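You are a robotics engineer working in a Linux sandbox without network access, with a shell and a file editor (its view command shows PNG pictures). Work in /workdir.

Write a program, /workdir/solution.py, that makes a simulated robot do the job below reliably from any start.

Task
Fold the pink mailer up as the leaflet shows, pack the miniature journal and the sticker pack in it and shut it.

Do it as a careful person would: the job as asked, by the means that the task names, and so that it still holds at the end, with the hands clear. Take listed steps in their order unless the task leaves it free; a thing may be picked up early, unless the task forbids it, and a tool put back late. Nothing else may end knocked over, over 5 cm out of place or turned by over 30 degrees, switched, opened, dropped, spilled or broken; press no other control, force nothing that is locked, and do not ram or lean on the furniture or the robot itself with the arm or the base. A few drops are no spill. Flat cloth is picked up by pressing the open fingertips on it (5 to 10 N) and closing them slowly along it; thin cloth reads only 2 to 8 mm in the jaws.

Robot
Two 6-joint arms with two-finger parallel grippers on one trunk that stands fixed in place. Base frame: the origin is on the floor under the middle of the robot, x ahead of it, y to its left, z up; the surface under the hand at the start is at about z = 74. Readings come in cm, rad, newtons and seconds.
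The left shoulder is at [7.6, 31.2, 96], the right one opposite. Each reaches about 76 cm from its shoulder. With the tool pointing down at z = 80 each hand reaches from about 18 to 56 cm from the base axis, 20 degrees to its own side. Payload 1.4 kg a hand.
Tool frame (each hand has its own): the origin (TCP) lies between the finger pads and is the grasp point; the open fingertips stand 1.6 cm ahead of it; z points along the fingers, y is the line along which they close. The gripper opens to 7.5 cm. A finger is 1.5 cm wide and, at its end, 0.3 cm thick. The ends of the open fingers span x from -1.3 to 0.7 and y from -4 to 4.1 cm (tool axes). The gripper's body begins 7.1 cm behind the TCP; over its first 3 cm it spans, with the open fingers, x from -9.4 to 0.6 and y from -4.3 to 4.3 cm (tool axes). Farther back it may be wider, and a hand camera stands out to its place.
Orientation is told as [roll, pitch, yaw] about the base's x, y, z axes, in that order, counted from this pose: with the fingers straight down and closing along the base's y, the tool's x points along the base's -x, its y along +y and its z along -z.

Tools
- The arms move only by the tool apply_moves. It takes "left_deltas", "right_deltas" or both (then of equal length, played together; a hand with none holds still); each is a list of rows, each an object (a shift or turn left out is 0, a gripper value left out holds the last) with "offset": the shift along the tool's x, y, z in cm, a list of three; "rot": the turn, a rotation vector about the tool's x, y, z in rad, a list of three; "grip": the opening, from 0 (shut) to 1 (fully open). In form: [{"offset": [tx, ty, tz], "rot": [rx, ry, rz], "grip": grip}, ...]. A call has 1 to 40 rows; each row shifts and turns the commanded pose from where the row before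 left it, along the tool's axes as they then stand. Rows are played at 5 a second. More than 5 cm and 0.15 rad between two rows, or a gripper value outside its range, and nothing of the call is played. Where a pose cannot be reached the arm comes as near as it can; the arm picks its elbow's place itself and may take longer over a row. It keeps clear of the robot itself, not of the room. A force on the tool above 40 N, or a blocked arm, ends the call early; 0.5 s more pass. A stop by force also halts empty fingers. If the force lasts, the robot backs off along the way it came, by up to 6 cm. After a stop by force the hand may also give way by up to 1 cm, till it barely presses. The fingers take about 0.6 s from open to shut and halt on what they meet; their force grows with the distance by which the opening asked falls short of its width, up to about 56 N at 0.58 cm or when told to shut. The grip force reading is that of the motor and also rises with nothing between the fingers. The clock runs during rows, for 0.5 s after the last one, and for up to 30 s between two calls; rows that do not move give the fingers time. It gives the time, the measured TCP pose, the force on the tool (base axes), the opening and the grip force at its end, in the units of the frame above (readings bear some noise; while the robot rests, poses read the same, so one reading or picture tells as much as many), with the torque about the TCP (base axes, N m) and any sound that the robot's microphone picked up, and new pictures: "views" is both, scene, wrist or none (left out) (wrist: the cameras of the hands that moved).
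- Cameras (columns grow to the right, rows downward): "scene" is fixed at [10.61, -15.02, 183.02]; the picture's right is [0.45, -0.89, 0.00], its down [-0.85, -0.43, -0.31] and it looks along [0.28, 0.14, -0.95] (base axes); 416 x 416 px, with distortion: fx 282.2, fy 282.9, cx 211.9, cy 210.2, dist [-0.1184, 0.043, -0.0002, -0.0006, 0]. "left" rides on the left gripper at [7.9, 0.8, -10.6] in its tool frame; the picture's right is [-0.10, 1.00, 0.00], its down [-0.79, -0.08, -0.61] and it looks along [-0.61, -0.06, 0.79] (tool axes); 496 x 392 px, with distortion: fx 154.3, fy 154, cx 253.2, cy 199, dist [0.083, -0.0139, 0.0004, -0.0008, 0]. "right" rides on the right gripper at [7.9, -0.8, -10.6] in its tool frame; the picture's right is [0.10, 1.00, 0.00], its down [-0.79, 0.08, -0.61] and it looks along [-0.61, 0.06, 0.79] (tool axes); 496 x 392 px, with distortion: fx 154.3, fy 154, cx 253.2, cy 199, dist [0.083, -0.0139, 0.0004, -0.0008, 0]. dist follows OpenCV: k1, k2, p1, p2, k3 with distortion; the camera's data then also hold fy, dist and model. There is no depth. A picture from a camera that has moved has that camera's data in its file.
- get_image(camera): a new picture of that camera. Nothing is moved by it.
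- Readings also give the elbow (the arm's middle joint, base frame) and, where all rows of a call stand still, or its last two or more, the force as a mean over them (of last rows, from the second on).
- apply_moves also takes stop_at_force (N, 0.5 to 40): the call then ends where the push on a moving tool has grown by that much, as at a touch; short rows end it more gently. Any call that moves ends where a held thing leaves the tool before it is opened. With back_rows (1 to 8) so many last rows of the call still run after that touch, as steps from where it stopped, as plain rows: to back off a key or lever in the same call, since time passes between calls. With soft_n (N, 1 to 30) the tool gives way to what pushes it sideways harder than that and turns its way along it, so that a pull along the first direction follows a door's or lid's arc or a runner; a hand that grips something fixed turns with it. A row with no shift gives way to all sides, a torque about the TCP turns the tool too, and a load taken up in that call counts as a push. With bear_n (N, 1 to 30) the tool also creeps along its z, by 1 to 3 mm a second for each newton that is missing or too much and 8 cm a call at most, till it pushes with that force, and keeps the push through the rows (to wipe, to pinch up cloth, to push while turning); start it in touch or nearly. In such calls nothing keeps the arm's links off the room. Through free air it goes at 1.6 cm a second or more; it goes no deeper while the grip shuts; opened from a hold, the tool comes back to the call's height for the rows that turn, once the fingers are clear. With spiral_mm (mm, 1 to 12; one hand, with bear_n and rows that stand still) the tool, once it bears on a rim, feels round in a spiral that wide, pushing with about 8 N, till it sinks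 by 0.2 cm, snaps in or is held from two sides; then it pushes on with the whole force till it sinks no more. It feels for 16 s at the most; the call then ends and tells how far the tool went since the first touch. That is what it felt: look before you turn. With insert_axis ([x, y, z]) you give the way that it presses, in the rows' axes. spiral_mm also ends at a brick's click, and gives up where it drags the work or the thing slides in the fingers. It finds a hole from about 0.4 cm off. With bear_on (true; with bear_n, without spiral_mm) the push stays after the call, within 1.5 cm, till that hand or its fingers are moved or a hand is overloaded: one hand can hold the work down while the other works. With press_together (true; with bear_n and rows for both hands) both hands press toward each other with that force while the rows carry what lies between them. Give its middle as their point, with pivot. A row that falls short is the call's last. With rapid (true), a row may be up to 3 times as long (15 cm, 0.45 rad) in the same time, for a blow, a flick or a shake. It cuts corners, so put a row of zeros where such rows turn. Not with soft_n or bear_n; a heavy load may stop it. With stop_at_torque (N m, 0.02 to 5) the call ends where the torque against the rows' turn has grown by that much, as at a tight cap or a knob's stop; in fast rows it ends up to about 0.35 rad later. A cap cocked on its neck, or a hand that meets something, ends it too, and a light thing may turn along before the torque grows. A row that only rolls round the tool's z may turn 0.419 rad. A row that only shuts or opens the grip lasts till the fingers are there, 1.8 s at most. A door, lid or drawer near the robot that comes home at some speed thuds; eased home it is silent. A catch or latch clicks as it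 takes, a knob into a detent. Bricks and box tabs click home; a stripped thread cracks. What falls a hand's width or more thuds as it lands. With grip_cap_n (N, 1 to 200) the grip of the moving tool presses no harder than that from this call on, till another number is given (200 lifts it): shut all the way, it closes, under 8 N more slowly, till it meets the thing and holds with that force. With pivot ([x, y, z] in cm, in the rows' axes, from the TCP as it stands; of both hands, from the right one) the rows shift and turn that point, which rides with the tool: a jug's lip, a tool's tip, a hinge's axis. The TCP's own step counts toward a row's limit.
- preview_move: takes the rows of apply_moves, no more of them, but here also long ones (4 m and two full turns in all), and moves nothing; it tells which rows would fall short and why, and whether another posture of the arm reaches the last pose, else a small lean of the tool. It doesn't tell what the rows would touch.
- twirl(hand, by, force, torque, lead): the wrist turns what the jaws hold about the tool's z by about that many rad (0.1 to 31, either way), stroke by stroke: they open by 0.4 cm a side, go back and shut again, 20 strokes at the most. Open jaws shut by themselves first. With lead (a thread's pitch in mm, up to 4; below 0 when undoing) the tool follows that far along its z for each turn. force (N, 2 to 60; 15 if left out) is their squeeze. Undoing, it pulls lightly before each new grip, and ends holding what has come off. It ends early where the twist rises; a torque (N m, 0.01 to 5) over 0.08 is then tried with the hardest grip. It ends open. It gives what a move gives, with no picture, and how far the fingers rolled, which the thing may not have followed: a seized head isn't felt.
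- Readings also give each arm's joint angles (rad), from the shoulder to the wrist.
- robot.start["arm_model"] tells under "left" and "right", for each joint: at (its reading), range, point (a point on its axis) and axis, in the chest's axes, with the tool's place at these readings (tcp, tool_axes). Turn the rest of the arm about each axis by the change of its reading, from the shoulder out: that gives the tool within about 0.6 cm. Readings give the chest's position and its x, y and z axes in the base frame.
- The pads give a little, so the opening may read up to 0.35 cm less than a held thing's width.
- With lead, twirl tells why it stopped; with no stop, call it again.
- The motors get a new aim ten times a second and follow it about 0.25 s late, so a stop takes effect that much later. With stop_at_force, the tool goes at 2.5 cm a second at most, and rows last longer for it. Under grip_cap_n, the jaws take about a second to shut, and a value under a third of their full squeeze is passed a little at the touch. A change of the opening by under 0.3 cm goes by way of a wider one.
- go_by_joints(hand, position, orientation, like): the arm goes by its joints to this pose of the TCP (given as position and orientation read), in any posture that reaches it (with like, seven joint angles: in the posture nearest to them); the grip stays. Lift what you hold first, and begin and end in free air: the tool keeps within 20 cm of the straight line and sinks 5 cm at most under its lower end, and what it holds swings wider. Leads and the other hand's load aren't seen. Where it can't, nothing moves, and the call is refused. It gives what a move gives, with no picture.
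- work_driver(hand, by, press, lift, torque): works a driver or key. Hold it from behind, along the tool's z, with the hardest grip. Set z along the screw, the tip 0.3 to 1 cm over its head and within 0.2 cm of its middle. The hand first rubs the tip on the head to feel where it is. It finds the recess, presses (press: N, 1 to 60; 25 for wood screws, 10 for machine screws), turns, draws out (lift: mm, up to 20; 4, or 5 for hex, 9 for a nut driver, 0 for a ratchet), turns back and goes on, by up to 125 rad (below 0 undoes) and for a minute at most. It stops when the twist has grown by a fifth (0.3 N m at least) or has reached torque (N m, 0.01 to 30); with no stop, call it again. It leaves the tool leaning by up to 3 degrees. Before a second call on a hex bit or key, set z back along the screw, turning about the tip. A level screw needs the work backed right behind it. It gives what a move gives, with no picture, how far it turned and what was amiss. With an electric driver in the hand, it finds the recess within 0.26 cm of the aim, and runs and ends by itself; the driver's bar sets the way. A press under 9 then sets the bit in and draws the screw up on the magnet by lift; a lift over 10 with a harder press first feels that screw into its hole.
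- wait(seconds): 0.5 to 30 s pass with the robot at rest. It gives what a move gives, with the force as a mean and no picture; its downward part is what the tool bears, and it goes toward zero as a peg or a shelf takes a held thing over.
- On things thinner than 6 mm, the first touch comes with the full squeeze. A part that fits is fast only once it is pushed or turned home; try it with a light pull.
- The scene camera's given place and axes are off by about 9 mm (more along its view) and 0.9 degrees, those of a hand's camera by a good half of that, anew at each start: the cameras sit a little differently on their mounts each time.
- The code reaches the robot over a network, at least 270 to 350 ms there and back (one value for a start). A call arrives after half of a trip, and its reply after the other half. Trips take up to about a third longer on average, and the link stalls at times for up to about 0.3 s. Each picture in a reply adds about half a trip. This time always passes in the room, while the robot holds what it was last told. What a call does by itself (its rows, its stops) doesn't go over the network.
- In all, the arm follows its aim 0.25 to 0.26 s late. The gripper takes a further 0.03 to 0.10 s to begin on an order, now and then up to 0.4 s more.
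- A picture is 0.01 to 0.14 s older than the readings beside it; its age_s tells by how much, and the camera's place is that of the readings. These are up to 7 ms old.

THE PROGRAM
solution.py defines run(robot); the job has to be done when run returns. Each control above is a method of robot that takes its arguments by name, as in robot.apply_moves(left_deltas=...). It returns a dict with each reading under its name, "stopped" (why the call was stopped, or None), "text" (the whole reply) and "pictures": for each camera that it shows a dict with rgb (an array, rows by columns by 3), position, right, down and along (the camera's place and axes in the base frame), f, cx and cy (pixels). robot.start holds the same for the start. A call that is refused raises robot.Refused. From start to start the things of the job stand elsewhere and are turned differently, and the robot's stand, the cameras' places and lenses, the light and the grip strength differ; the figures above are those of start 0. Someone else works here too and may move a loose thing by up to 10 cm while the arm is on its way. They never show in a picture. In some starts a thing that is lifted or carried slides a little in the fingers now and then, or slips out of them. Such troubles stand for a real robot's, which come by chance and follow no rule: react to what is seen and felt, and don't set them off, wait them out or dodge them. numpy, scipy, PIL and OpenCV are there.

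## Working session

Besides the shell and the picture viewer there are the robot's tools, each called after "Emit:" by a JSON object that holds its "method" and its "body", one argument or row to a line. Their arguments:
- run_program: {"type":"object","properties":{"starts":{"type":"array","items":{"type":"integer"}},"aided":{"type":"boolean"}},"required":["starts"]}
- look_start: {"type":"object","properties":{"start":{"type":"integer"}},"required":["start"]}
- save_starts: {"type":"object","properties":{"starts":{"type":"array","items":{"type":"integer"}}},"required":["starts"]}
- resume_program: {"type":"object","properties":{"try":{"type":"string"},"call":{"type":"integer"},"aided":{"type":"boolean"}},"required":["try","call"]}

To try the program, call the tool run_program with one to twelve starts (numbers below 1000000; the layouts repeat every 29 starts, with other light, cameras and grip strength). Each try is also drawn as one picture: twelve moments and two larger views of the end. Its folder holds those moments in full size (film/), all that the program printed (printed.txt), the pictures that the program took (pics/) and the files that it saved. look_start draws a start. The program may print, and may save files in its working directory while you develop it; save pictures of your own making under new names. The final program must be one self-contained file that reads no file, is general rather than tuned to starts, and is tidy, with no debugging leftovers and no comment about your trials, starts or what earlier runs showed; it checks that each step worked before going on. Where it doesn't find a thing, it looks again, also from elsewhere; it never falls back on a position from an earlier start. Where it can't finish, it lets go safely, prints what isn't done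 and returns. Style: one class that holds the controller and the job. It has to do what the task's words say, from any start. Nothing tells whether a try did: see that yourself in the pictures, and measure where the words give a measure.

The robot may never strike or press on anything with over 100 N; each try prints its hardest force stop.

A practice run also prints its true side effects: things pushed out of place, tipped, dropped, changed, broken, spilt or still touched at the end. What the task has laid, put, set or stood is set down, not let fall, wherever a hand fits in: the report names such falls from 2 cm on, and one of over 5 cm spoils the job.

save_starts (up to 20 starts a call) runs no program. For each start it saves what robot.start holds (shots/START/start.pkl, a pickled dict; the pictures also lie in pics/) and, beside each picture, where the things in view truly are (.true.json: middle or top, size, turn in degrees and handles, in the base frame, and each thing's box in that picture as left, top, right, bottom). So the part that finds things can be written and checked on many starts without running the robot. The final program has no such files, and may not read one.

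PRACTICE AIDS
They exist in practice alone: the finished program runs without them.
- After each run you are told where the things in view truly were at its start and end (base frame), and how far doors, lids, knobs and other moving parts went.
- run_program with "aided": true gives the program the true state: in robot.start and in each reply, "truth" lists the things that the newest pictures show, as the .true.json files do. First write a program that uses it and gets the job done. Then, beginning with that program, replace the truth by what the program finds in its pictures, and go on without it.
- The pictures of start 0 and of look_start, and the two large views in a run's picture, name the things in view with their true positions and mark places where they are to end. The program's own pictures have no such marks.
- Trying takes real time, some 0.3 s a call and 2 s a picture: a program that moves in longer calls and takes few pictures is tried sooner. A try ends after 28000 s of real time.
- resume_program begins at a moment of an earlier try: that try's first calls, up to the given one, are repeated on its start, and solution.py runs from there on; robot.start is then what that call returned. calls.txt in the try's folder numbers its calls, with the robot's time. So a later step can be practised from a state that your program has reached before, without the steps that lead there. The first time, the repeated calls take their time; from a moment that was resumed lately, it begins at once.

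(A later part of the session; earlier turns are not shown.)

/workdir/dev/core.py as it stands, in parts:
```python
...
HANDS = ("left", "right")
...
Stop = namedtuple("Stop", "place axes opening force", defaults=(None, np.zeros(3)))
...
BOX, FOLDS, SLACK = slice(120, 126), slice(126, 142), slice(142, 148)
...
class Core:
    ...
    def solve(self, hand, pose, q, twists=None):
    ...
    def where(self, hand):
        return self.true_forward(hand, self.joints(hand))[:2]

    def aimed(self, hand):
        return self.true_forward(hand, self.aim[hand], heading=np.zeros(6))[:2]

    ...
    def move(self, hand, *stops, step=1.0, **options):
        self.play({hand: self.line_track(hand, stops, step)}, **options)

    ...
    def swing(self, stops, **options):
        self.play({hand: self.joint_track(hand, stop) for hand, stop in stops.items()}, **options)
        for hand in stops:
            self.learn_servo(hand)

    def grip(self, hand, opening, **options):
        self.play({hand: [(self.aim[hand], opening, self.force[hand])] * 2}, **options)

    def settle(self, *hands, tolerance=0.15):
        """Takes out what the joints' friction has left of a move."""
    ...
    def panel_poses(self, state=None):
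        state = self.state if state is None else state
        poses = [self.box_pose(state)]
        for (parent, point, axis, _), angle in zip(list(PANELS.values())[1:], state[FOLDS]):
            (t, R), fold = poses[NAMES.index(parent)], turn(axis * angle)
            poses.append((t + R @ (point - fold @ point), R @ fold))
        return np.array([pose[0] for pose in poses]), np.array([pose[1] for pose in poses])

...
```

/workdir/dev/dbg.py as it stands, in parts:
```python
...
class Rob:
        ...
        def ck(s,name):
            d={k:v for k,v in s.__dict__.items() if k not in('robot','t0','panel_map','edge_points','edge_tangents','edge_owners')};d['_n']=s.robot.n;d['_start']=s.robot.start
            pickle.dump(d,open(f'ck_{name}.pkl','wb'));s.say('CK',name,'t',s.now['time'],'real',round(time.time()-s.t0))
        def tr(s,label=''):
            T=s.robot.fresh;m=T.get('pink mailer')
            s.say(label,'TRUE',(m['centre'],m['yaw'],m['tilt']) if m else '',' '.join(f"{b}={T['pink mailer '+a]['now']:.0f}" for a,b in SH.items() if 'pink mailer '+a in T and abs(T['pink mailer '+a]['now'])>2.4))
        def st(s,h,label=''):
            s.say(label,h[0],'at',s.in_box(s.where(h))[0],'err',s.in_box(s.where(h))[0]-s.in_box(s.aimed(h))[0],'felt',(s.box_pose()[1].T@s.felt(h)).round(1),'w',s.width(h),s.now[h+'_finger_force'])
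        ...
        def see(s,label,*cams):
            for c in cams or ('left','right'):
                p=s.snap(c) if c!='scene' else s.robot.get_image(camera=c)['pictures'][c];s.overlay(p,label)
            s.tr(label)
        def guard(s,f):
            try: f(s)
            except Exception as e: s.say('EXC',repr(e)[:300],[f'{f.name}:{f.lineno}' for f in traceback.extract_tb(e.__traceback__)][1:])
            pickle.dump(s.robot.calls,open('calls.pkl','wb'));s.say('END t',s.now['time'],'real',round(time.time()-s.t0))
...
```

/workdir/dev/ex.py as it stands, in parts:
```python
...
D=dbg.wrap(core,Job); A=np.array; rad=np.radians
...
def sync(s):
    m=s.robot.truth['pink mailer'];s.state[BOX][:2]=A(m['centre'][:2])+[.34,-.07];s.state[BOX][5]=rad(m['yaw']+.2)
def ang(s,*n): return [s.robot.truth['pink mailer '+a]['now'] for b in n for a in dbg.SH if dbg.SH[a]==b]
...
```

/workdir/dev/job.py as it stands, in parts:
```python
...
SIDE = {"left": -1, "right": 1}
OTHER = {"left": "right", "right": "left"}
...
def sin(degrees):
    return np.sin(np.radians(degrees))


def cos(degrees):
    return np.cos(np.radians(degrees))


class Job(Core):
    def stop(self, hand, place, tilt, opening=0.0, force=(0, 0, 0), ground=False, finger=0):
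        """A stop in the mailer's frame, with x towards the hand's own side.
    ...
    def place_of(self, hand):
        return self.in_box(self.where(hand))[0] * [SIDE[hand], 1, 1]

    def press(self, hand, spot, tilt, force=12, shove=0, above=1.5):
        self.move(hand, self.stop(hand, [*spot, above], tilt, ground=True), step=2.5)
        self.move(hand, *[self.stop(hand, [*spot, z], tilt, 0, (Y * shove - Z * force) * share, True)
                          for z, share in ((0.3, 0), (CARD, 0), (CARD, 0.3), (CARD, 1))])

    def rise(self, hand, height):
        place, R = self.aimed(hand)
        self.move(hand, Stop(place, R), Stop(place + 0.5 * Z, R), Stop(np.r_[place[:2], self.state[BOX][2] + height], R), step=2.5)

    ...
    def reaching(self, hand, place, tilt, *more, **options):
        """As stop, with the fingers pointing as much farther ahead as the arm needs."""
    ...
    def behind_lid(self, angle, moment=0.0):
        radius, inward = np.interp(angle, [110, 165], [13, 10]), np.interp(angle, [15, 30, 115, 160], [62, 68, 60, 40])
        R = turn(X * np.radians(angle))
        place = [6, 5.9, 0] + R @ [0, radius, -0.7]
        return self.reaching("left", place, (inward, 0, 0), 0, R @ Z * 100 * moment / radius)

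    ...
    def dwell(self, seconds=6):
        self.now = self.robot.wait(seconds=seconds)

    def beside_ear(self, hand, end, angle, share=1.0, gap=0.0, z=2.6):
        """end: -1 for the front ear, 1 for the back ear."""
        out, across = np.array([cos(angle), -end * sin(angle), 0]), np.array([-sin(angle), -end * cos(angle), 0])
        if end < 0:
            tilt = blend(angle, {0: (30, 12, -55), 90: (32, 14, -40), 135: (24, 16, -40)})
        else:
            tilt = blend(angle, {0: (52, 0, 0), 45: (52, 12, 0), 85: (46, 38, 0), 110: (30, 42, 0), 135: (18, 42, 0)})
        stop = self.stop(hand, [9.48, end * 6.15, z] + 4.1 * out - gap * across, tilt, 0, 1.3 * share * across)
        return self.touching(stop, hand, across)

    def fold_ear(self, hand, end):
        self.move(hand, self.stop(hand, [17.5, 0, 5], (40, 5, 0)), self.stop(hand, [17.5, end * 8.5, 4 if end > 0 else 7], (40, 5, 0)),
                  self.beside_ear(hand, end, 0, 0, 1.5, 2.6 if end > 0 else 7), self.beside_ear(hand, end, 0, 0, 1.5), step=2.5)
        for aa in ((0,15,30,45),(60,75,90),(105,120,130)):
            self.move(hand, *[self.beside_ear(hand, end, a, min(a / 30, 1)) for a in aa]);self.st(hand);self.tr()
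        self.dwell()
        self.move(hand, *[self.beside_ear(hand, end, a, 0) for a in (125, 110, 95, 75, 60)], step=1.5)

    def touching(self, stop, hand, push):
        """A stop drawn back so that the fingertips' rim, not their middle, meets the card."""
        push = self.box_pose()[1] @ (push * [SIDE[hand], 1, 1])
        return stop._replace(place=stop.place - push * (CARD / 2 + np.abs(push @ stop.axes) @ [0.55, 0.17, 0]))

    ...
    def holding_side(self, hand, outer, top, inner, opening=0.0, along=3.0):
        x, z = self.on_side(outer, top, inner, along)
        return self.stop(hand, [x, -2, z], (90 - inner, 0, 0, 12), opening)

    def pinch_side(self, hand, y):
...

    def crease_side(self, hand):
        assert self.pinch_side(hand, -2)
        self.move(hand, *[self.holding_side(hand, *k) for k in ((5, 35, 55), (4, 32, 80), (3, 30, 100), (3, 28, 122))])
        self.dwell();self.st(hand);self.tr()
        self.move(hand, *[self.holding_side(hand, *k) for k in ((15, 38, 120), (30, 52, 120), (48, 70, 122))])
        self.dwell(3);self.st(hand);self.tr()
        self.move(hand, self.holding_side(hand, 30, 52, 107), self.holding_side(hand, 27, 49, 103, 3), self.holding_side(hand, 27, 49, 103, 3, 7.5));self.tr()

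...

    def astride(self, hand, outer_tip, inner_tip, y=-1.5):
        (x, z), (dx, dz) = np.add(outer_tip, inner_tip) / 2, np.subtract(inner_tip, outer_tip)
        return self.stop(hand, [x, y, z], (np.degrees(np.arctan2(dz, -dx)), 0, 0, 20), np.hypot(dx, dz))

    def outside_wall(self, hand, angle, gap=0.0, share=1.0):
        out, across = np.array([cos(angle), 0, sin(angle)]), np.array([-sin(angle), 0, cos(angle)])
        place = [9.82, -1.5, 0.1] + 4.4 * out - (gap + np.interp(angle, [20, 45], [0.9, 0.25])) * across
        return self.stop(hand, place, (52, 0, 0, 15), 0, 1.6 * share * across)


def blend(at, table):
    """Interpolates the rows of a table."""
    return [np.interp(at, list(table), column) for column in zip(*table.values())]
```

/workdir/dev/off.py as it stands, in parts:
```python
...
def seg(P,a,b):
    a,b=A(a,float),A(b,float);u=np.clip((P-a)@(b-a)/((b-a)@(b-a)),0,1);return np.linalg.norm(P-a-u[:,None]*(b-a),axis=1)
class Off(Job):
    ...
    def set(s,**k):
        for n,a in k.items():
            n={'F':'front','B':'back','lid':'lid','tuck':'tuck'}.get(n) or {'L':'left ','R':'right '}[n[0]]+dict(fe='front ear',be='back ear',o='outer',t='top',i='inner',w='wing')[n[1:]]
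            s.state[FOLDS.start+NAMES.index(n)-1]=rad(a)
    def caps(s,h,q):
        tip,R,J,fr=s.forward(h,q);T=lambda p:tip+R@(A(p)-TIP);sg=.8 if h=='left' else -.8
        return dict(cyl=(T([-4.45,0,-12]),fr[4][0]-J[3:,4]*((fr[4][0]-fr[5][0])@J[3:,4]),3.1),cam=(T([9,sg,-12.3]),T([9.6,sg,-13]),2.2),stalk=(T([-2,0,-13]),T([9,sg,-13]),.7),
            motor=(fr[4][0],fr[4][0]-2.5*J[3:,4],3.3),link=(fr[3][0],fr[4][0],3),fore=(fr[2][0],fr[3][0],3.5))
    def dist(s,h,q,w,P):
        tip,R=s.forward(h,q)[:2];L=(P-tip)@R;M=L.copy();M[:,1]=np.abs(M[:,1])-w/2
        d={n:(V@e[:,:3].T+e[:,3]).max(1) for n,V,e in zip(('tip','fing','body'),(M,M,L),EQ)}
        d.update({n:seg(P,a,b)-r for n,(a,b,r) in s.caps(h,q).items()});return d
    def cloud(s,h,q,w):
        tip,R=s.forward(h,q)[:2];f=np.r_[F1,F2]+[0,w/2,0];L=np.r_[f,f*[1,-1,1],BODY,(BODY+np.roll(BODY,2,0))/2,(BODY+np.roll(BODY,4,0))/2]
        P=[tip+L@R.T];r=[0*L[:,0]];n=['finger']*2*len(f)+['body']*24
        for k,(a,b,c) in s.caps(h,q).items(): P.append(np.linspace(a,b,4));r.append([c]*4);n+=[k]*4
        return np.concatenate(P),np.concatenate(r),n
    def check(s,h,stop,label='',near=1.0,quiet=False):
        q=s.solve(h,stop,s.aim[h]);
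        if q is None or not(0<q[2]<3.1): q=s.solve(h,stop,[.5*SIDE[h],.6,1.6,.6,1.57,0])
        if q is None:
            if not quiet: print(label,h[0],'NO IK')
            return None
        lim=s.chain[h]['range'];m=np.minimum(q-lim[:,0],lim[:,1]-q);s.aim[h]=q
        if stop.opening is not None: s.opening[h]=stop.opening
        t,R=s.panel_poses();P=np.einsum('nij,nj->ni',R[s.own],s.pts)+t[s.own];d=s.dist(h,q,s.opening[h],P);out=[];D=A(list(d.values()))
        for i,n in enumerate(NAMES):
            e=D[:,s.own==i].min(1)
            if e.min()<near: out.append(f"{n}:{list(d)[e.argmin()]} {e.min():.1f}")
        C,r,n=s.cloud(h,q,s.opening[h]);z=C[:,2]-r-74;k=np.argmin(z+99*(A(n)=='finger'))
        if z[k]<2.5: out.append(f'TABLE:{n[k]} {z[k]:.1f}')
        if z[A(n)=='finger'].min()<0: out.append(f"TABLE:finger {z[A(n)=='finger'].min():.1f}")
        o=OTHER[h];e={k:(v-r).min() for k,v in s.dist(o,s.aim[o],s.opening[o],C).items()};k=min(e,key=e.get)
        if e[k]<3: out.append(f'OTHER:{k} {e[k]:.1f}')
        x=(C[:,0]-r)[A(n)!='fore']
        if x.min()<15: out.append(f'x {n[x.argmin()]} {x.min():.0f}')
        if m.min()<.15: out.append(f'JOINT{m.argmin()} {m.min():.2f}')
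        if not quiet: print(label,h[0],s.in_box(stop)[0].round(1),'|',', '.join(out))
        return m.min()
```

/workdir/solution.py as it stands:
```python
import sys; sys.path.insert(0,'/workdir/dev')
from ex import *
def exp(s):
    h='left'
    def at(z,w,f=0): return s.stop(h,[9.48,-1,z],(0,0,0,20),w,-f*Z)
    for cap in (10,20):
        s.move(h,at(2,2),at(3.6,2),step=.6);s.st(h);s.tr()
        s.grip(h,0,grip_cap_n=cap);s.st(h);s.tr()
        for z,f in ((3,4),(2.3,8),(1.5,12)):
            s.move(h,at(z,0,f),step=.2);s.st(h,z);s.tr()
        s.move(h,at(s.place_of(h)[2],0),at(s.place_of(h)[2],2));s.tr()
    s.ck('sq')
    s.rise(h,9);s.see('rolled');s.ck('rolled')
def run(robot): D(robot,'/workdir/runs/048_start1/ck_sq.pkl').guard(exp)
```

```bash
cd /workdir; cut -c1-200 runs/044_start1/log.txt; cat runs/044_start1/solution.py; tail -22 runs/043_start1/log.txt | cut -c1-200; cat runs/043_start1/solution.py runs/042_start1/solution.py runs/040_start1/solution.py
```

```text
[169]  l at [-6.14 -3.1   8.04] err [-0.14 -0.94 -0.16] felt [ 0.1 -0.2 -1.7] w 0.0 44.0
[169]  TRUE ([37.3, 0.6, 74.2], -80.0, 0) F=84 lid=9 Lw=18 Rbe=-3
[172]  TRUE ([37.3, 0.6, 74.2], -80.0, 0) Lt=16 Lw=18
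[172] CK back t 427.9 real 23
[176]  l at [-12.33  -2.92   2.92] err [0.24 0.52 0.32] felt [ 1.9  1.1 -1.3] w 0.0 43.7
[176]  TRUE ([37.3, 0.6, 74.1], -80.0, 0) F=86 B=78 Lfe=54 Lt=16 Lw=18
[177]  l at [-9.35 -1.65  3.14] err [0.63 0.39 0.54] felt [ 1.3 -0.1 -0.9] w 0.0 43.7
[177]  TRUE ([37.4, 0.6, 74.1], -80.0, 0) F=83 B=78 Lfe=102 Lt=16 Lw=18
[178]  l at [-6.28 -3.72  2.84] err [ 0.46 -0.69  0.24] felt [-0.  -0.7 -0.4] w 0.0 44.4
[178]  TRUE ([37.4, 0.6, 74.1], -80.0, 0) F=76 B=78 Lfe=149 Lt=16 Lw=18
[180] ear TRUE ([37.4, 0.6, 74.1], -80.0, 0) F=76 B=78 Lfe=150 Lt=16
[181]  TRUE ([37.4, 0.6, 74.1], -80.0, 0) F=76 B=78 Lfe=88 Lt=16 Lw=18
[183]  l at [-12.52   2.6    2.78] err [ 0.26 -1.05  0.18] felt [ 1.6  0.3 -1.1] w 0.0 43.2
[183]  TRUE ([37.4, 0.6, 74.1], -80.0, 0) F=76 B=82 Lfe=88 Lbe=61 Lt=16 Lw=18
[184]  l at [-9.63  1.52  2.45] err [ 0.08 -0.53 -0.15] felt [ 3.3  1.5 -2.3] w 0.0 44.1
[184]  TRUE ([37.4, 0.6, 74.1], -80.0, 0) F=76 B=77 Lfe=88 Lbe=96 Lt=16 Lw=60
[185]  l at [-5.76  3.91  3.54] err [0.9  0.78 0.94] felt [ 0.5  0.9 -0.4] w 0.0 43.6
[185]  TRUE ([37.4, 0.6, 74.1], -80.0, 0) F=76 B=65 Lfe=88 Lbe=146 Lt=16 Lw=61
[187] ear TRUE ([37.4, 0.6, 74.1], -80.0, 0) F=76 B=65 Lfe=88 Lbe=147 Lt=16 Lw=58
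[191] ears TRUE ([37.3, 0.5, 74.1], -80.0, 0) F=76 B=64 Lfe=88 Lbe=87 Lt=16 Lw=54
[192] CK earsleft t 485.3 real 63
[194] TEXT left hand out of reach, approached as far as the arm can: row 11 (row 11: the arm would meet the robot's body; short by 0.5 cm and 0.017 rad)
[194]  - Z * force) * share, True)
    ~~~~~~~~~^^^^^^^^^^^^^^^^^^^^^^^^^^^^^^^^^^^^^^^^^^^^^^^^^^^^^^^^^^^^^^^^^^^^^^^^^^^^^^^^^^^^
                      for z, share in ((0.3, 0), (CARD, 0), (CARD, 0.3), (CARD, 1))])
                      ^^^^^^^^^^^^^^^^^^^^^^^^^^^^^^^^^^^^^^^^^^^^^^^^^^^^^^^^^^^^^^^
  File "/workdir/dev/core.py", line 321, in move
    self.play({hand: self.line_track(hand, stops, step)}, **options)
    ~~~~~~~~~^^^^^^^^^^^^^^^^^^^^^^^^^^^^^^^^^^^^^^^^^^^^^^^^^^^^^^^
  File "/workdir/dev/core.py", line 238, in play
    self.after_move(tracks)
    ~~~~~~~~~~~~~~~^^^^^^^^
  File "/workdir/dev/core.py", line 246, in after_move
    raise Trouble(f"a move ended early ({self.now['stopped'] or short[0]})")
core.Trouble: a move ended early (left hand out of reach, approached as far as the arm can: row 11 (row 11: the arm would meet the robot's body; short by 0.5 cm and 0.017 rad))

[194] END t 490.5 real 65
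import sys; sys.path.insert(0,'/workdir/dev')
from ex import *
I=np.interp
def exp(s):
    h='left'
    s.swing({h:s.stop(h,[18,0,12],(45,0,0))});s.press('right',[13.5,-3],(50,0,0),28,above=5)
    s.move(h,s.reaching(h,[19,15,9],(60,0,0)),s.reaching(h,[18,18,4],(62,0,0)),s.behind_lid(18),s.behind_lid(30),step=2)
    s.move(h,*[s.behind_lid(a,I(a,[33,80,140],[0,.2,.28])) for a in (45,60,75,90,105,120,132,138)],step=1.5);s.dwell();s.st(h);s.tr()
    s.move(h,*[s.behind_lid(a) for a in (135,120,105,90,75,66)],s.reaching(h,[18,12,12],(55,0,0)),step=2);s.rise('right',9);s.swing({h:s.stop(h,[18,0,12],(35,0,0))});s.tr();sync(s);s.ck('back')
    for h in HANDS:
        o=OTHER[h];s.press(o,[2,-1.5],(22,24,0),25,above=8)
        s.fold_ear(h,-1);s.tr();s.fold_ear(h,1);s.move(h,s.stop(h,[16,0,9],(35,10,0)),step=2.5);s.rise(o,9);s.see('ears',o);s.move(o,s.stop(o,[16,0,9],(35,10,0)),step=2.5);sync(s);s.ck('ears'+h)
def run(robot): D(robot,'/workdir/runs/043_start1/ck_front.pkl').guard(exp)
[152]  l at [-3.15 -3.11  3.45] err [-0.35 -0.33 -0.19] felt [ 1.6  6.3 -7.1] w 0.0 44.1
[152]  TRUE ([37.3, 0.7, 74.1], -80.0, 0) F=136 B=32 Lfe=-3 Lt=16 Li=1 Rfe=-3
[153] 0 TRUE ([37.3, 0.7, 74.1], -80.0, 0) F=70 B=32 Lt=16
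[154]  l at [-3.02 -2.5   3.94] err [-0.22  0.28  0.31] felt [ 1.4  4.9 -7. ] w 0.0 43.5
[154]  TRUE ([37.3, 0.7, 74.1], -80.0, 0) F=138 B=32 Lfe=-4 Lt=16 Li=1 Rfe=-4
[155] 0 TRUE ([37.3, 0.7, 74.1], -80.0, 0) F=74 B=32 Lt=16
[156]  l at [-2.92 -2.41  3.99] err [-0.12  0.38  0.35] felt [ 1.1  4.6 -6.7] w 0.0 43.6
[156]  TRUE ([37.3, 0.7, 74.1], -80.0, 0) F=138 B=32 Lfe=-5 Lt=16 Li=1 Rfe=-5
[157]  l at [-2.96 -2.27  3.88] err [-0.16  0.52  0.24] felt [ 0.4  3.2 -4.7] w 0.0 43.9
[157]  TRUE ([37.3, 0.7, 74.1], -80.0, 0) F=140 B=32 Lfe=-10 Lt=16 Li=1 Rfe=-10
[158] 5 TRUE ([37.3, 0.7, 74.1], -80.0, 0) F=82 B=32 Lt=16
[159]  l at [-2.91 -2.26  4.12] err [-0.11  0.53  0.48] felt [ 1.   4.1 -6.2] w 0.0 43.1
[159]  TRUE ([37.3, 0.7, 74.1], -80.0, 0) F=138 B=32 Lfe=-5 Lt=16 Li=1 Rfe=-5
[160]  l at [-2.91 -2.11  3.94] err [-0.11  0.68  0.31] felt [-0.2  2.2 -3.2] w 0.0 43.7
[160]  TRUE ([37.3, 0.7, 74.1], -80.0, 0) F=140 B=32 Lfe=-12 Lt=16 Li=1 Rfe=-12
[161] 25 TRUE ([37.3, 0.7, 74.1], -80.0, 0) F=84 B=32 Lt=16
[163]  TRUE ([37.2, 0.6, 74.1], -80.0, 0) F=84 B=32 Lw=18
[163] CK front t 391.1 real 43
[163] END t 391.1 real 43
import sys; sys.path.insert(0,'/workdir/dev')
from ex import *
I=np.interp
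def exp(s):
    h='left';s.press('right',[1.5,1.2],(31,3,0),28,-3,above=3)
    st=s.before_front(45,0,1);s.move(h,st._replace(place=st.place+4*Z),st,step=2)
    for T in (0,0,5,25):
        s.move(h,*[s.before_front(a,I(a,[50,100],[0,1])) for a in (55,70,85,100,112,124,135)]);s.st(h);s.tr()
        if T: s.now=s.robot.wait(seconds=T);s.st(h);s.tr()
        s.move(h,*[s.before_front(a,0) for a in (130,115,100,80,60,50)]);s.tr(T)
    s.rise(h,12);s.rise('right',8);s.tr();sync(s);s.ck('front')
def run(robot): D(robot,'/workdir/runs/042_start1/ck_front.pkl').guard(exp)
import sys; sys.path.insert(0,'/workdir/dev')
from ex import *
I=np.interp
def exp(s):
    h='left';s.press('right',[1.5,1.2],(31,3,0),28,above=3)
    st=s.before_front(10,0,1);s.swing({h:s.stop(h,[14,-2,12],(20,10,40))});s.swing({h:st._replace(place=st.place+4*Z)});s.move(h,st,s.before_front(10,0,.2),s.before_front(10));s.st(h);s.tr()
    s.move('right',s.stop('right',[1.5,1.2,CARD],(31,3,0),0,[0,-5,-28],True))
    for aa in ((15,20,28),(36,45),(55,65),(78,90),(102,115),(126,137),(145,)): s.move(h,*map(s.before_front,aa),step=.5);s.st(h,aa[-1]);s.tr();assert ang(s,'F')[0]>15
    s.see('fover','right');s.move(h,*[s.before_front(a,0) for a in (137,120,100,80,70)],s.before_front(70,0,1));s.rise(h,12);s.rise('right',8);s.tr();sync(s);s.ck('front')
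    s.swing({h:s.stop(h,[18,0,12],(45,0,0))});s.press('right',[13.5,-3],(50,0,0),28,above=5)
    s.move(h,s.reaching(h,[19,15,9],(60,0,0)),s.reaching(h,[18,18,4],(62,0,0)),s.behind_lid(18),s.behind_lid(30),step=2);s.st(h);s.tr()
    for a in (45,60,75,90,105,120,132,142): s.move(h,s.behind_lid(a,I(a,[33,80,140],[0,.25,.4])));s.st(h,a);s.tr()
    s.see('bover','right');s.move(h,*[s.behind_lid(a) for a in (135,120,105,90,75,62)],s.reaching(h,[18,12,12],(55,0,0)),step=2);s.rise('right',9);s.swing({h:s.stop(h,[18,0,12],(35,0,0))});s.see('back','left','right');sync(s);s.ck('back')
def run(robot): D(robot,'/workdir/runs/040_start1/ck_half.pkl').guard(exp)
import sys; sys.path.insert(0,'/workdir/dev')
from ex import *
I=np.interp
def exp(s):
    s.crank_front();s.tr();sync(s);s.ck('cranked');assert ang(s,'F')[0]>5
    h='left';at=lambda x,z,w,f=10:s.stop(h,[x,18.8,z],(55,f,0),w,finger=1)
    s.move(h,s.reaching(h,[25,10,3],(55,0,0),3),at(16.5,2,4),step=2.5);s.move(h,at(16,.7,4));s.see('lid','left')
    s.move(h,at(12,.7,4),at(11.5,2.5,4),at(11.2,3.6,2),at(11.2,4,0));s.grip(h,0);s.st(h);s.tr();assert s.width(h)>.08
    s.rise('right',3);s.tr();s.press('right',[4,-4],(40,0,0),25,above=3);s.tr();sync(s);s.ck('under')
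    def arc(a,w=0,x=11.2,z=1.7):
        st=s.stop(h,[x,19.3,z],(55,0,0),w,[0,0,1]);return s.turned(st,5.9,a)._replace(axes=s.turned(st,5.9,I(a,[10,95],[10,75])).axes)
    for a in (20,35,50,65,80,95): s.move(h,arc(a));s.st(h,a);s.tr()
    s.see('b95','right')
    s.move(h,*[arc(a) for a in (80,65,50)],arc(45,2),arc(45,3,16,4));s.rise('right',3);s.tr();sync(s);s.see('bhalf');s.ck('half')
def run(robot): D(robot,'/workdir/runs/039_start1/ck_scooped.pkl').guard(exp)
```

```bash
cd /workdir; python3 - <<'E'
import re
s=open('dev/job.py').read()
a=s.index('        for aa in ((0,15,30,45)');b=s.index('        self.dwell()\n        self.move(hand, *[self.beside_ear')
s=s[:a]+"        self.move(hand, *[self.beside_ear(hand, end, a, min(a / 30, 1)) for a in range(0, 136, 15)])\n"+s[b:]
a=s.index('    def crease_side');b=s.index('    def astride')
s=s[:a]+'''    def hold_front(self, hand, x=5):
        def at(y, z, opening, force=0):
            return self.stop(hand, [x, y, z], (25, 0, 90), opening, -force * Z)

        self.swing({hand: at(-6.8, 11, 4)})
        self.move(hand, at(-6.8, 2.6, 4), step=2)
        self.move(hand, at(-6.3, 2.6, 1.4), at(-5.9, 2.6, 0), step=0.2)
        self.grip(hand, 0)
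        self.move(hand, at(-5.9, 2.6, 0, 5), at(-5.9, 2.6, 0, 16))

    def let_go(self, hand, opening=3, height=11):
        place, R = self.aimed(hand)
        self.move(hand, Stop(place, R), Stop(place, R, opening), Stop(place, R))
        self.rise(hand, height)

    def crease_side(self, hand):
        assert self.pinch_side(hand, -2)
        self.move(hand, *[self.holding_side(hand, *k) for k in ((5, 50, 55), (3, 75, 80), (2, 100, 106))])
        self.dwell();self.st(hand);self.tr()
        self.move(hand, self.holding_side(hand, 2, 70, 72), self.holding_side(hand, 2, 65, 66, 3), self.holding_side(hand, 2, 65, 66, 3, 7.5));self.tr()

    def stand_back(self, hand):
        def at(y):
            return self.stop(hand, [18, y, 13], (58, 0, 0))

        self.move(hand, at(-1), at(12), self.behind_lid(58), step=2.5)
        self.move(hand, self.behind_lid(75), self.behind_lid(91));self.st(hand);self.tr()
        self.move(hand, self.behind_lid(70), at(11), at(0), step=2.5);self.tr()

    def raise_outer(self, hand):
        self.move(hand, self.stop(hand, [22, -1.5, 6], (52, 0, 0, 15)), self.stop(hand, [20, -1.5, 1], (52, 0, 0, 15)), step=2.5)
        self.move(hand, *[self.outside_wall(hand, a, 0, min((a - 20) / 30, 1)) for a in (22, 35, 50, 65, 78, 87)])
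        self.dwell();self.st(hand);self.tr()
        self.move(hand, self.outside_wall(hand, 70, 0, 0), self.outside_wall(hand, 50, 0, 0), self.stop(hand, [17.5, -1.5, 3.5], (52, 0, 0, 15)))

'''+s[b:]
open('dev/job.py','w').write(s)
E
cat > solution.py <<'E'
import sys; sys.path.insert(0,'/workdir/dev')
from ex import *
I=np.interp
def exp(s):
    h='left'
    s.swing({h:s.stop(h,[18,0,12],(45,0,0))});s.press('right',[13.5,-3],(50,0,0),28,above=5)
    s.move(h,s.reaching(h,[19,15,9],(60,0,0)),s.reaching(h,[18,18,4],(62,0,0)),s.behind_lid(18),s.behind_lid(30),step=2)
    s.move(h,*[s.behind_lid(a,I(a,[33,80,140],[0,.2,.28])) for a in (45,60,75,90,105,120,132,140,147)],step=1.5);s.dwell(10);s.st(h);s.see('b','right')
    s.move(h,*[s.behind_lid(a) for a in (135,120,105,90,75,66)],s.reaching(h,[18,12,12],(55,0,0)),step=2);s.rise('right',9);s.swing({h:s.stop(h,[18,0,12],(35,0,0))});s.tr();sync(s);s.ck('back')
    for h in HANDS[::-1]:
        o=OTHER[h];s.hold_front(o);s.st(o);s.tr();sync(s)
        s.fold_ear(h,-1);s.tr();s.fold_ear(h,1);s.move(h,s.stop(h,[17,0,7],(45,10,0)),step=2.5)
        if h=='right': s.let_go(o);s.swing({o:s.stop(o,[17,-2,10],(35,10,0))});s.rise(h,11)
        s.tr();sync(s);s.ck('ears'+h)
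    s.crease_side(h);s.see('c');s.ck('creased')
def run(robot): D(robot,'/workdir/runs/043_start1/ck_front.pkl').guard(exp)
E
```

```text
(no output)
```

Emit:
{"method": "resume_program", "body": {
  "try": "043_start1",
  "call": 163,
  "aided": true
}}

```text
start 1: the program ran to its end; ended at 549 s after 43 calls; force stops 0; side effects: mailer front is still touched; picture: runs/050_start1/film.png
truly, at the start (base frame, cm): pink mailer middle [37.6, -0.7, 74.1], turned -84.0 degrees; miniature journal middle [31.5, 42.5, 74.9], turned 28.0 degrees; pink mailer inside top [38.0, -0.7, 74.3], turned -84.0 degrees; sticker pack middle [26.7, -28.2, 74.8], turned 44.0 degrees; pink mailer right front ear middle [30.2, -13.7, 74.1], turned to -0.0 degrees (shut 90.0, open 0.0); pink mailer left inner wall middle [35.6, 18.5, 74.1], turned to 0.0 degrees (shut 90.0, open 0.0); pink mailer left wall top middle [35.9, 15.3, 74.1], turned to 0.0 degrees (shut 90.0, open 0.0); pink mailer left outer wall middle [36.2, 12.0, 74.1], turned to -0.0 degrees (shut 90.0, open 0.0); pink mailer right outer wall middle [38.9, -13.4, 74.1], turned to -0.0 degrees (shut 90.0, open 0.0); pink mailer right wall top middle [39.2, -16.7, 74.1], turned to 0.0 degrees (shut 90.0, open 0.0); pink mailer right inner wall middle [39.6, -19.9, 74.1], turned to 0.0 degrees (shut 90.0, open 0.0); pink mailer left front ear middle [27.6, 10.4, 74.1], turned to -0.0 degrees (shut 90.0, open 0.0); pink mailer left back ear middle [45.0, 12.2, 74.1], turned to 0.0 degrees (shut 90.0, open 0.0); pink mailer front wall middle [28.8, -1.6, 74.1], turned to 0.0 degrees (shut 90.0, open 0.0); pink mailer right back ear middle [47.5, -11.8, 74.1], turned to 0.0 degrees (shut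 90.0, open 0.0); pink mailer left lid wing middle [54.0, 11.9, 74.1], turned to 0.0 degrees (shut 90.0, open 0.0)
truly, at the end (base frame, cm): pink mailer middle [37.6, 1.1, 74.1], turned -77.0 degrees; miniature journal middle [31.5, 42.5, 74.9], turned 28.0 degrees; pink mailer inside top [38.0, 1.2, 74.3], turned -77.0 degrees; sticker pack middle [26.7, -28.2, 74.8], turned 44.0 degrees; pink mailer front wall middle [31.9, -0.2, 77.1], turned to 90.5 degrees (shut 90.0, open 0.0); pink mailer right front ear middle [36.6, -9.4, 76.9], turned to 77.0 degrees (shut 90.0, open 0.0); pink mailer left inner wall middle [33.3, 19.8, 75.3], turned to 0.8 degrees (shut 90.0, open 0.0); pink mailer right outer wall middle [40.5, -11.3, 74.2], turned to 0.3 degrees (shut 90.0, open 0.0); pink mailer left wall top middle [34.0, 16.8, 74.3], turned to 15.9 degrees (shut 90.0, open 0.0); pink mailer right back ear middle [44.2, -7.9, 77.6], turned to 73.4 degrees (shut 90.0, open 0.0); pink mailer left outer wall middle [34.7, 13.6, 74.2], turned to 0.5 degrees (shut 90.0, open 0.0); pink mailer right wall top middle [41.2, -14.5, 74.2], turned to 1.0 degrees (shut 90.0, open 0.0); pink mailer back wall middle [44.3, 2.7, 77.0], turned to 71.2 degrees (shut 90.0, open 0.0); pink mailer left front ear middle [32.2, 10.0, 76.9], turned to 82.7 degrees (shut 90.0, open 0.0); pink mailer left back ear middle [39.6, 12.0, 77.6], turned to 76.8 degrees (shut 90.0, open 0.0); pink mailer right inner wall middle [41.9, -17.7, 74.3], turned to -0.0 degrees (shut 90.0, open 0.0)
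truly, parts that move: pink mailer right front ear turns from 90 (shut) to 0 (open) degrees: -0 at the start, -0.8 to 144.2 on the way, 77 at the end; pink mailer left inner wall turns from 90 (shut) to 0 (open) degrees: 0 at the start, 0 to 0.9 on the way, 0.8 at the end; pink mailer left wall top turns from 90 (shut) to 0 (open) degrees: 0 at the start, 0 to 16 on the way, 15.9 at the end; pink mailer left outer wall turns from 90 (shut) to 0 (open) degrees: -0 at the start, -0 to 0.6 on the way, 0.5 at the end; pink mailer right outer wall turns from 90 (shut) to 0 (open) degrees: -0 at the start, -0.1 to 2.3 on the way, 0.3 at the end; pink mailer right wall top turns from 90 (shut) to 0 (open) degrees: 0 at the start, 0 to 1.3 on the way, 1 at the end; pink mailer right inner wall turns from 90 (shut) to 0 (open) degrees: 0 at the start, 0 to 0 on the way, -0 at the end; pink mailer left front ear turns from 90 (shut) to 0 (open) degrees: -0 at the start, -0.8 to 142.7 on the way, 82.7 at the end
```

```bash
cd /workdir; dev/L; dev/V 3 0.6 0
```

```text
/workdir/runs/050_start1
[169]  l at [-6.09 -3.68  6.44] err [-0.09 -0.75 -0.12] felt [ 0.1 -0.3 -2.4] w 0.0 44.0
[170] b TRUE ([37.3, 0.6, 74.2], -80.0, 0) F=84 lid=17 Lbe=-9 Lw=18 Rbe=-9
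[173]  TRUE ([37.3, 0.6, 74.2], -80.0, 0) Lt=16 Lw=18
[173] CK back t 433.2 real 30
[178]  l at [-5.33 -6.02  2.48] err [-0.33 -0.12 -0.12] felt [  0.8   0.3 -17. ] w 0.21 57.1
[178]  TRUE ([37.1, 0.7, 74.2], -80.0, 0) F=91 B=80 Lt=16
[182]  TRUE ([37.1, 0.7, 74.2], -80.0, 0) F=91 B=80 Lt=16 Rfe=84
[191]  TRUE ([37.5, 1.4, 74.1], -77.0, 0) Lt=16 Lw=18 Rfe=77 Rbe=74 Rw=8
[191] CK earsright t 495.4 real 86
[196]  r at [ 5.27 -5.95  2.37] err [ 0.27 -0.05 -0.23] felt [ -0.5   0.1 -15.5] w 0.21 53.0
[196]  TRUE ([37.5, 1.2, 74.1], -77.0, 0) F=90 B=70 Lt=16 Lw=18 Rfe=77 Rbe=73
[200]  TRUE ([37.5, 1.2, 74.1], -77.0, 0) F=90 B=70 Lfe=83 Lt=16 Lw=18 Rfe=77 Rbe=73
[205]  TRUE ([37.6, 1.1, 74.1], -77.0, 0) F=90 B=71 Lfe=83 Lbe=77 Lt=16 Lw=64 Rfe=77 Rbe=73
[205] CK earsleft t 547.6 real 130
[206] TEXT left hand out of reach, approached as far as the arm can: row 4 (row 4: the arm would meet the robot's body; short by 1.6 cm and 0.052 rad)
[206] EXC Trouble("a move ended early (left hand out of reach, approached as far as the arm can: row 4 (row 4: the arm would meet the robot's body; short by 1.6 cm and 0.052 rad))") ['exp:15', 'crease_side:162', 'pinch_side:141', 'move:321', 'play:245']
[206] END t 549.3 real 132
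```

```bash
cd /workdir; cat > dev/plan.py <<'E'
"""Offline choice of hand tilts along a path, by clearance."""
from off import *
import itertools
def cloud_of(s,cfgs,base):
    P,O=[],[]
    for c in cfgs:
        s.state[FOLDS]=0;s.set(**{**base,**c});t,R=s.panel_poses();k=np.r_[np.arange(0,len(s.pts)-len(s.edge_points),11),np.arange(len(s.pts)-len(s.edge_points),len(s.pts))]
        P.append(np.einsum('nij,nj->ni',R[s.own[k]],s.pts[k])+t[s.own[k]]);O.append(s.own[k])
    P,O=np.concatenate(P),np.concatenate(O);_,k=np.unique(P.round(1),axis=0,return_index=True);return P[k],O[k]
def clear(s,h,st,P,O,target,other=True):
    q=s.solve(h,st,s.seed)
    if q is None or not(0<q[2]<3.1) or abs(q[5])>2.1 or abs(q[4]-1.57)>1.6: q=s.solve(h,st,[.5*SIDE[h],.6,1.6,.6,1.57,0])
    if q is None: return -9,'ik'
    lim=s.chain[h]['range'];m=np.minimum(q-lim[:,0],lim[:,1]-q);m[2]=min(m[2],q[2]-.25);m[4]=min(m[4],1.5-abs(q[4]-1.57))
    if m.min()<0: return -9,f'joint{m.argmin()}'
    s.seed=q;w=st.opening;out={f'joint{m.argmin()}':(m.min()-.06)*10}
    d=s.dist(h,q,w,P);D=A(list(d.values()));e=D.min(0);L=(P-st.place)@st.axes;L[:,1]=np.abs(L[:,1])-w/2;rho=np.linalg.norm(L,axis=1)
    tg=np.isin(O,[NAMES.index(n) for n in target]);e=np.where(tg,np.where(rho>1.8,(e+.3)*np.maximum(1,5/np.maximum(rho,.1)),9),e);k=e.argmin();out[NAMES[O[k]]+':'+list(d)[D[:,k].argmin()]]=e[k]
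    C,r,n=s.cloud(h,q,w);n=A(n);z=C[:,2]-r-74;far=np.linalg.norm(C-st.place,axis=1)>6;out['table']=z[far].min()
    out['plate']=np.maximum(C[:,0]-r-15,C[:,2]-r-96)[n!='fore'].min()
    if other: o=OTHER[h];out['other']=min((v-r).min() for v in s.dist(o,s.aim[o],s.opening[o],C).values())-2.5
    c=s.caps(h,q);out['self']=min(seg(A(c['cam'][:2]),*c[k][:2]).min()-c[k][2]-2.2 for k in('fore','link'))
    k=min(out,key=out.get);return out[k],k
def plan(s,h,way,base,inward=range(-10,81,10),forward=range(-20,61,10),spin=range(-80,121,20),lam=.001,cap=2.5,other=True):
    "way: (label, tilt->stop, configs, target panels)"
    G=A(list(itertools.product(inward,forward,spin)),float);Q=Rotation.from_matrix([s.stop(h,[0,0,0],g).axes for g in G]).as_quat()
    T=lam*np.degrees(2*np.arccos(np.clip(np.abs(Q@Q.T),0,1)))**2;acc=None;back=[];res=[];s.seed=A([.5*SIDE[h],.6,1.6,.6,1.57,0])
    for label,f,cfgs,target in way:
        P,O=cloud_of(s,cfgs,base);k=np.linalg.norm(P-f(G[0]).place,axis=1)<24;r=[clear(s,h,f(g),P[k],O[k],target,other) for g in G];res.append(r)
        c=np.maximum(cap-A([a for a,_ in r]),0)**3
        if acc is None: acc=c
        else: M=acc[:,None]+T;back.append(M.argmin(0));acc=M.min(0)+c
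    k=[acc.argmin()]
    for b in back[::-1]: k.append(b[k[-1]])
    for (label,*_),i,r in zip(way,k[::-1],res): print(label,G[i].astype(int),f'{r[i][0]:.1f}',r[i][1],f'(best {max(a for a,_ in r):.1f})')
def verify(s,h,way,base,other=True,below=2.5):
    s.seed=A([.5*SIDE[h],.6,1.6,.6,1.57,0]);o=[]
    for label,st,cfgs,target in way:
        c,k=clear(s,h,st,*cloud_of(s,cfgs,base),target,other)
        if c<below: o.append(f'{label}: {c:.1f} {k}')
    print(' | '.join(o))
E
cat > /tmp/p.py <<'E'
import sys;sys.path.insert(0,'/workdir/dev')
from plan import *
s=Off(41,0,-90);h='left';s.check('right',s.stop('right',[5,-5.9,2.6],(25,0,90)),quiet=True)
def f(a,end=1,z=2.8):
    out,ac=A([cos(a),-end*sin(a),0]),A([-sin(a),-end*cos(a),0])
    return lambda g:s.touching(s.stop(h,[9.48,end*6.3,z]+4.2*out,g),h,ac)
cf=lambda a:[dict(B=b,Lbe=a,Lw=w,lid=l) for b,w,l in((90,25,8),(84,0,0))]
verify(s,h,[(a,s.beside_ear(h,1,a),cf(a),['left back ear']) for a in range(0,136,15)],dict(F=90,Lfe=80))
plan(s,h,[(a,f(a),cf(a),['left back ear','left front ear']) for a in range(0,141,20)],dict(F=90,Lfe=80))
E
time python3 /tmp/p.py
```

```text
0: 0.5 left back ear:tip | 15: 1.1 left back ear:tip | 30: 1.4 left back ear:tip | 45: 1.8 left wing:body | 60: 0.8 left wing:body | 75: 0.2 left wing:body | 90: -1.0 left wing:body | 105: -1.4 left wing:body | 120: -1.7 left wing:body | 135: -1.6 left wing:body
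0 [ 60 -20  20] 1.7 left back ear:tip (best 1.7)
20 [ 50 -10   0] 1.9 left outer:tip (best 2.0)
40 [ 50  10 -20] 1.8 left wing:body (best 2.1)
60 [ 50  30 -40] 2.1 left outer:tip (best 2.1)
80 [ 50  40 -40] 1.7 left inner:body (best 2.0)
100 [ 40  50 -60] 1.2 left front ear:tip (best 1.2)
120 [ 50  50 -60] 0.7 left front ear:fing (best 0.7)
140 [ 50  60 -60] 0.3 left wing:body (best 0.4)
real	0m41.725s
user	0m41.566s
sys	0m0.112s
```

```bash
cd /workdir; cat > /tmp/p.py <<'E'
import sys;sys.path.insert(0,'/workdir/dev')
from plan import *
s=Off(41,0,-90);h='left';s.check('right',s.stop('right',[5,-5.9,2.6],(25,0,90)),quiet=True)
def f(a,end=1):
    out,ac=A([cos(a),-end*sin(a),0]),A([-sin(a),-end*cos(a),0]);z=np.interp(a,[40,100],[2.8,3.7]) if end>0 else 2.6
    return lambda g:s.touching(s.stop(h,[9.48,6.3 if end>0 else -5.9,z]+4.2*out,g),h,ac)
if sys.argv[1]=='b':
    cf=lambda a:[dict(B=b,Lbe=a,Lw=w,lid=l) for b,w,l in((np.interp(a,[60,130],[90,78]),25,8),(78,0,0))]
    plan(s,h,[(a,f(a),cf(a),['left back ear','left front ear','left outer']) for a in (0,20,40,60,80,100,115,130)],dict(F=90,Lfe=80),inward=range(10,71,5),forward=range(-10,56,5),spin=range(-60,21,20))
else:
    plan(s,h,[(a,f(a,-1),[dict(Lfe=a,B=90,Lw=25,lid=8)],['left front ear','left outer','floor','front']) for a in (0,20,40,60,80,100,120,140)],dict(F=90,Lt=16))
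E
python3 /tmp/p.py b >/tmp/b.txt & python3 /tmp/p.py f; wait; cat /tmp/b.txt; dev/C 050_start1 back left 22 30
```

```text
0 [ 30  30 -80] 2.0 left front ear:tip (best 2.1)
20 [ 30  30 -60] 2.1 left inner:fing (best 2.2)
40 [ 30  30 -60] 2.3 left top:tip (best 2.5)
60 [ 30  30 -60] 2.3 left front ear:tip (best 2.5)
80 [ 30  30 -60] 2.0 left inner:body (best 2.0)
100 [ 30  30 -60] 1.8 left wing:body (best 1.8)
120 [ 30  30 -60] 1.3 left wing:body (best 1.3)
140 [ 30  10 -80] 0.8 left front ear:fing (best 0.8)
0 [ 60 -10  20] 1.7 left back ear:tip (best 1.7)
20 [ 60 -10  20] 1.9 left back ear:tip (best 2.0)
40 [55  5  0] 2.2 left inner:body (best 2.3)
60 [ 55  20 -20] 2.1 left wing:body (best 2.2)
80 [ 55  35 -40] 2.0 left inner:body (best 2.3)
100 [ 60  40 -40] 1.6 left inner:body (best 1.7)
115 [ 55  55 -60] 1.2 left front ear:fing (best 1.2)
130 [ 55  50 -60] 0.9 left front ear:fing (best 1.2)
22 apply_moves ['r13'] [-5.56 -5.67  2.45] [-0.41 -0.03 -0.91] [-2. -1. 18.] 0.22 56.8
23 apply_moves ['r3'] [-5.56 -5.67  2.45] [-0.41 -0.03 -0.91] [-3. -2. 17.] 0.22 56.4
24 apply_moves ['l3'] [-5.69 -5.74  2.15] [-0.4  -0.03 -0.91] [-1. -1. -0.] 3.02 0.0
25 apply_moves ['l6'] [-4.85 -5.03 11.43] [-0.45  0.01 -0.89] [-1.  1. -3.] 3.02 0.0
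26 apply_moves ['l20'] [-17.22  -2.    10.1 ] [-0.17 -0.57 -0.8 ] [ 2.  6. -2.] 0.0 42.1
27 apply_moves ['r4'] [-17.27  -2.04  10.07] [-0.17 -0.57 -0.8 ] [ 3.  4. -1.] 0.0 41.7
28 apply_moves ['r20'] [-17.29  -2.12  10.03] [-0.17 -0.57 -0.8 ] [ 1.  5. -0.] 0.0 41.7
29 apply_moves ['r5'] [-17.28  -2.07  10.03] [-0.17 -0.57 -0.8 ] [ 1.  5. -1.] 0.0 42.2
```

```bash
cd /workdir; python3 - <<'E'
s=open('dev/job.py').read()
a=s.index('    def beside_ear');b=s.index('    def touching')
s=s[:a]+'''    def beside_ear(self, hand, end, angle, share=1.0, gap=0.0, up=0.0):
        """end: -1 for the front ear, 1 for the back ear."""
        out, across = np.array([cos(angle), -end * sin(angle), 0]), np.array([-sin(angle), -end * cos(angle), 0])
        if end < 0:
            y, z, *tilt = blend(angle, {0: (-5.9, 2.6, 32, 25, -60), 100: (-5.9, 2.6, 32, 28, -60), 140: (-5.9, 2.6, 30, 20, -65)})
        else:
            y, z, *tilt = blend(angle, {0: (6.4, 2.8, 56, -3, 5), 40: (6.3, 2.8, 55, 5, 0), 60: (6.3, 3, 55, 20, -20),
                                        80: (6.3, 3.2, 55, 35, -40), 100: (6.3, 3.5, 56, 42, -45), 130: (6.5, 3.7, 53, 50, -58)})
        stop = self.stop(hand, [9.48, y, z + up] + 4.1 * out - gap * across, tilt, 0, 1.3 * share * across)
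        return self.touching(stop, hand, across)

    def fold_ear(self, hand, end):
        self.swing({hand: self.stop(hand, [17.5, 0, 7], (40, 5, 0))})
        self.move(hand, self.stop(hand, [17.5, end * 8.5, 4 if end > 0 else 7], (40, 5, 0)),
                  self.beside_ear(hand, end, 0, 0, 1.5, 0 if end > 0 else 4.5), self.beside_ear(hand, end, 0, 0, 1.5), step=2.5)
        self.move(hand, *[self.beside_ear(hand, end, a, min(a / 30, 1)) for a in np.linspace(0, 132, 10)])
        self.dwell();self.tr()
        self.move(hand, *[self.beside_ear(hand, end, a, 0) for a in (125, 110, 95, 75, 60)], self.stop(hand, [17.5, 0, 5], (45, 15, -15)), step=1.5)

'''+s[b:]
s=s.replace('''        self.move(hand, at(-5.9, 2.6, 0, 5), at(-5.9, 2.6, 0, 16))
''','''        x = self.place_of(hand)[0]
        self.state[BOX][[0, 1, 5]] = 41, 0, -np.pi / 2
        self.move(hand, at(-5.9, 2.6, 0), step=0.5)
        self.settle(hand)
        self.move(hand, at(-5.9, 2.6, 0, 5), at(-5.9, 2.6, 0, 16))
''').replace("opening=3, height=11","opening=5, height=11")
open('dev/job.py','w').write(s)
E
cat > solution.py <<'E'
import sys; sys.path.insert(0,'/workdir/dev')
from ex import *
I=np.interp
def exp(s):
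    h='left';o='right';s.hold_front(o);s.st(o);s.tr();sync(s)
    s.fold_ear(h,-1);s.tr();s.fold_ear(h,1);s.tr();sync(s);s.ck('ears');assert ang(s,'Lw')[0]<30
    s.crease_side(h);s.ck('creased');s.raise_outer(h);s.tr();s.ck('outer')
    s.move(h,s.stop(h,[19,-1,8],(55,0,0)),step=2.5);s.stand_back(h);s.ck('stood');s.see('c')
def run(robot): D(robot,'/workdir/runs/050_start1/ck_earsright.pkl').guard(exp)
E
```

```text
(no output)
```

Emit:
{"method": "resume_program", "body": {
  "try": "050_start1",
  "call": 191,
  "aided": true
}}

```text
start 1: the program ran to its end; ended at 590 s after 27 calls; force stops 0; side effects: mailer front is still touched; picture: runs/051_start1/film.png
truly, at the start (base frame, cm): pink mailer middle [37.6, -0.7, 74.1], turned -84.0 degrees; miniature journal middle [31.5, 42.5, 74.9], turned 28.0 degrees; pink mailer inside top [38.0, -0.7, 74.3], turned -84.0 degrees; sticker pack middle [26.7, -28.2, 74.8], turned 44.0 degrees; pink mailer right front ear middle [30.2, -13.7, 74.1], turned to -0.0 degrees (shut 90.0, open 0.0); pink mailer left inner wall middle [35.6, 18.5, 74.1], turned to 0.0 degrees (shut 90.0, open 0.0); pink mailer left wall top middle [35.9, 15.3, 74.1], turned to 0.0 degrees (shut 90.0, open 0.0); pink mailer left outer wall middle [36.2, 12.0, 74.1], turned to -0.0 degrees (shut 90.0, open 0.0); pink mailer right outer wall middle [38.9, -13.4, 74.1], turned to -0.0 degrees (shut 90.0, open 0.0); pink mailer right wall top middle [39.2, -16.7, 74.1], turned to 0.0 degrees (shut 90.0, open 0.0); pink mailer right inner wall middle [39.6, -19.9, 74.1], turned to 0.0 degrees (shut 90.0, open 0.0); pink mailer left front ear middle [27.6, 10.4, 74.1], turned to -0.0 degrees (shut 90.0, open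 0.0); pink mailer left back ear middle [45.0, 12.2, 74.1], turned to 0.0 degrees (shut 90.0, open 0.0); pink mailer front wall middle [28.8, -1.6, 74.1], turned to 0.0 degrees (shut 90.0, open 0.0); pink mailer right back ear middle [47.5, -11.8, 74.1], turned to 0.0 degrees (shut 90.0, open 0.0); pink mailer left lid wing middle [54.0, 11.9, 74.1], turned to 0.0 degrees (shut 90.0, open 0.0)
truly, at the end (base frame, cm): pink mailer middle [41.5, -1.0, 74.2], turned -94.0 degrees; pink mailer inside top [41.9, -1.1, 74.3], turned -94.0 degrees; sticker pack middle [26.7, -28.2, 74.8], turned 44.0 degrees; pink mailer front wall middle [35.7, -0.6, 77.1], turned to 90.2 degrees (shut 90.0, open 0.0); pink mailer right front ear middle [37.4, -10.8, 77.0], turned to 77.0 degrees (shut 90.0, open 0.0); pink mailer left inner wall middle [42.6, 12.5, 81.7], turned to 0.3 degrees (shut 90.0, open 0.0); pink mailer left wall top middle [42.6, 13.0, 78.5], turned to 55.0 degrees (shut 90.0, open 0.0); pink mailer right outer wall middle [40.6, -13.8, 74.2], turned to 0.4 degrees (shut 90.0, open 0.0); pink mailer left outer wall middle [42.4, 10.9, 76.2], turned to 43.1 degrees (shut 90.0, open 0.0); pink mailer right back ear middle [45.6, -11.6, 77.8], turned to 73.3 degrees (shut 90.0, open 0.0); pink mailer left front ear middle [39.0, 8.8, 77.0], turned to 86.3 degrees (shut 90.0, open 0.0); pink mailer right wall top middle [40.3, -17.1, 74.2], turned to 1.0 degrees (shut 90.0, open 0.0); pink mailer left back ear middle [47.1, 8.7, 77.8], turned to 75.4 degrees (shut 90.0, open 0.0); pink mailer back wall middle [48.7, -1.6, 76.8], turned to 64.1 degrees (shut 90.0, open 0.0); pink mailer right inner wall middle [40.1, -20.3, 74.3], turned to -0.0 degrees (shut 90.0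, open 0.0); pink mailer left lid wing middle [52.2, 9.0, 85.2], turned to 17.5 degrees (shut 90.0, open 0.0)
truly, parts that move: pink mailer right front ear turns from 90 (shut) to 0 (open) degrees: -0 at the start, -0.8 to 144.2 on the way, 77 at the end; pink mailer left inner wall turns from 90 (shut) to 0 (open) degrees: 0 at the start, 0 to 12.3 on the way, 0.3 at the end; pink mailer left wall top turns from 90 (shut) to 0 (open) degrees: 0 at the start, 0 to 91 on the way, 55 at the end; pink mailer left outer wall turns from 90 (shut) to 0 (open) degrees: -0 at the start, -0 to 82.3 on the way, 43.1 at the end; pink mailer right outer wall turns from 90 (shut) to 0 (open) degrees: -0 at the start, -0.1 to 2.3 on the way, 0.4 at the end; pink mailer right wall top turns from 90 (shut) to 0 (open) degrees: 0 at the start, 0 to 1.3 on the way, 1 at the end; pink mailer right inner wall turns from 90 (shut) to 0 (open) degrees: 0 at the start, 0 to 0 on the way, -0 at the end; pink mailer left front ear turns from 90 (shut) to 0 (open) degrees: -0 at the start, -0.8 to 138.1 on the way, 86.3 at the end
```

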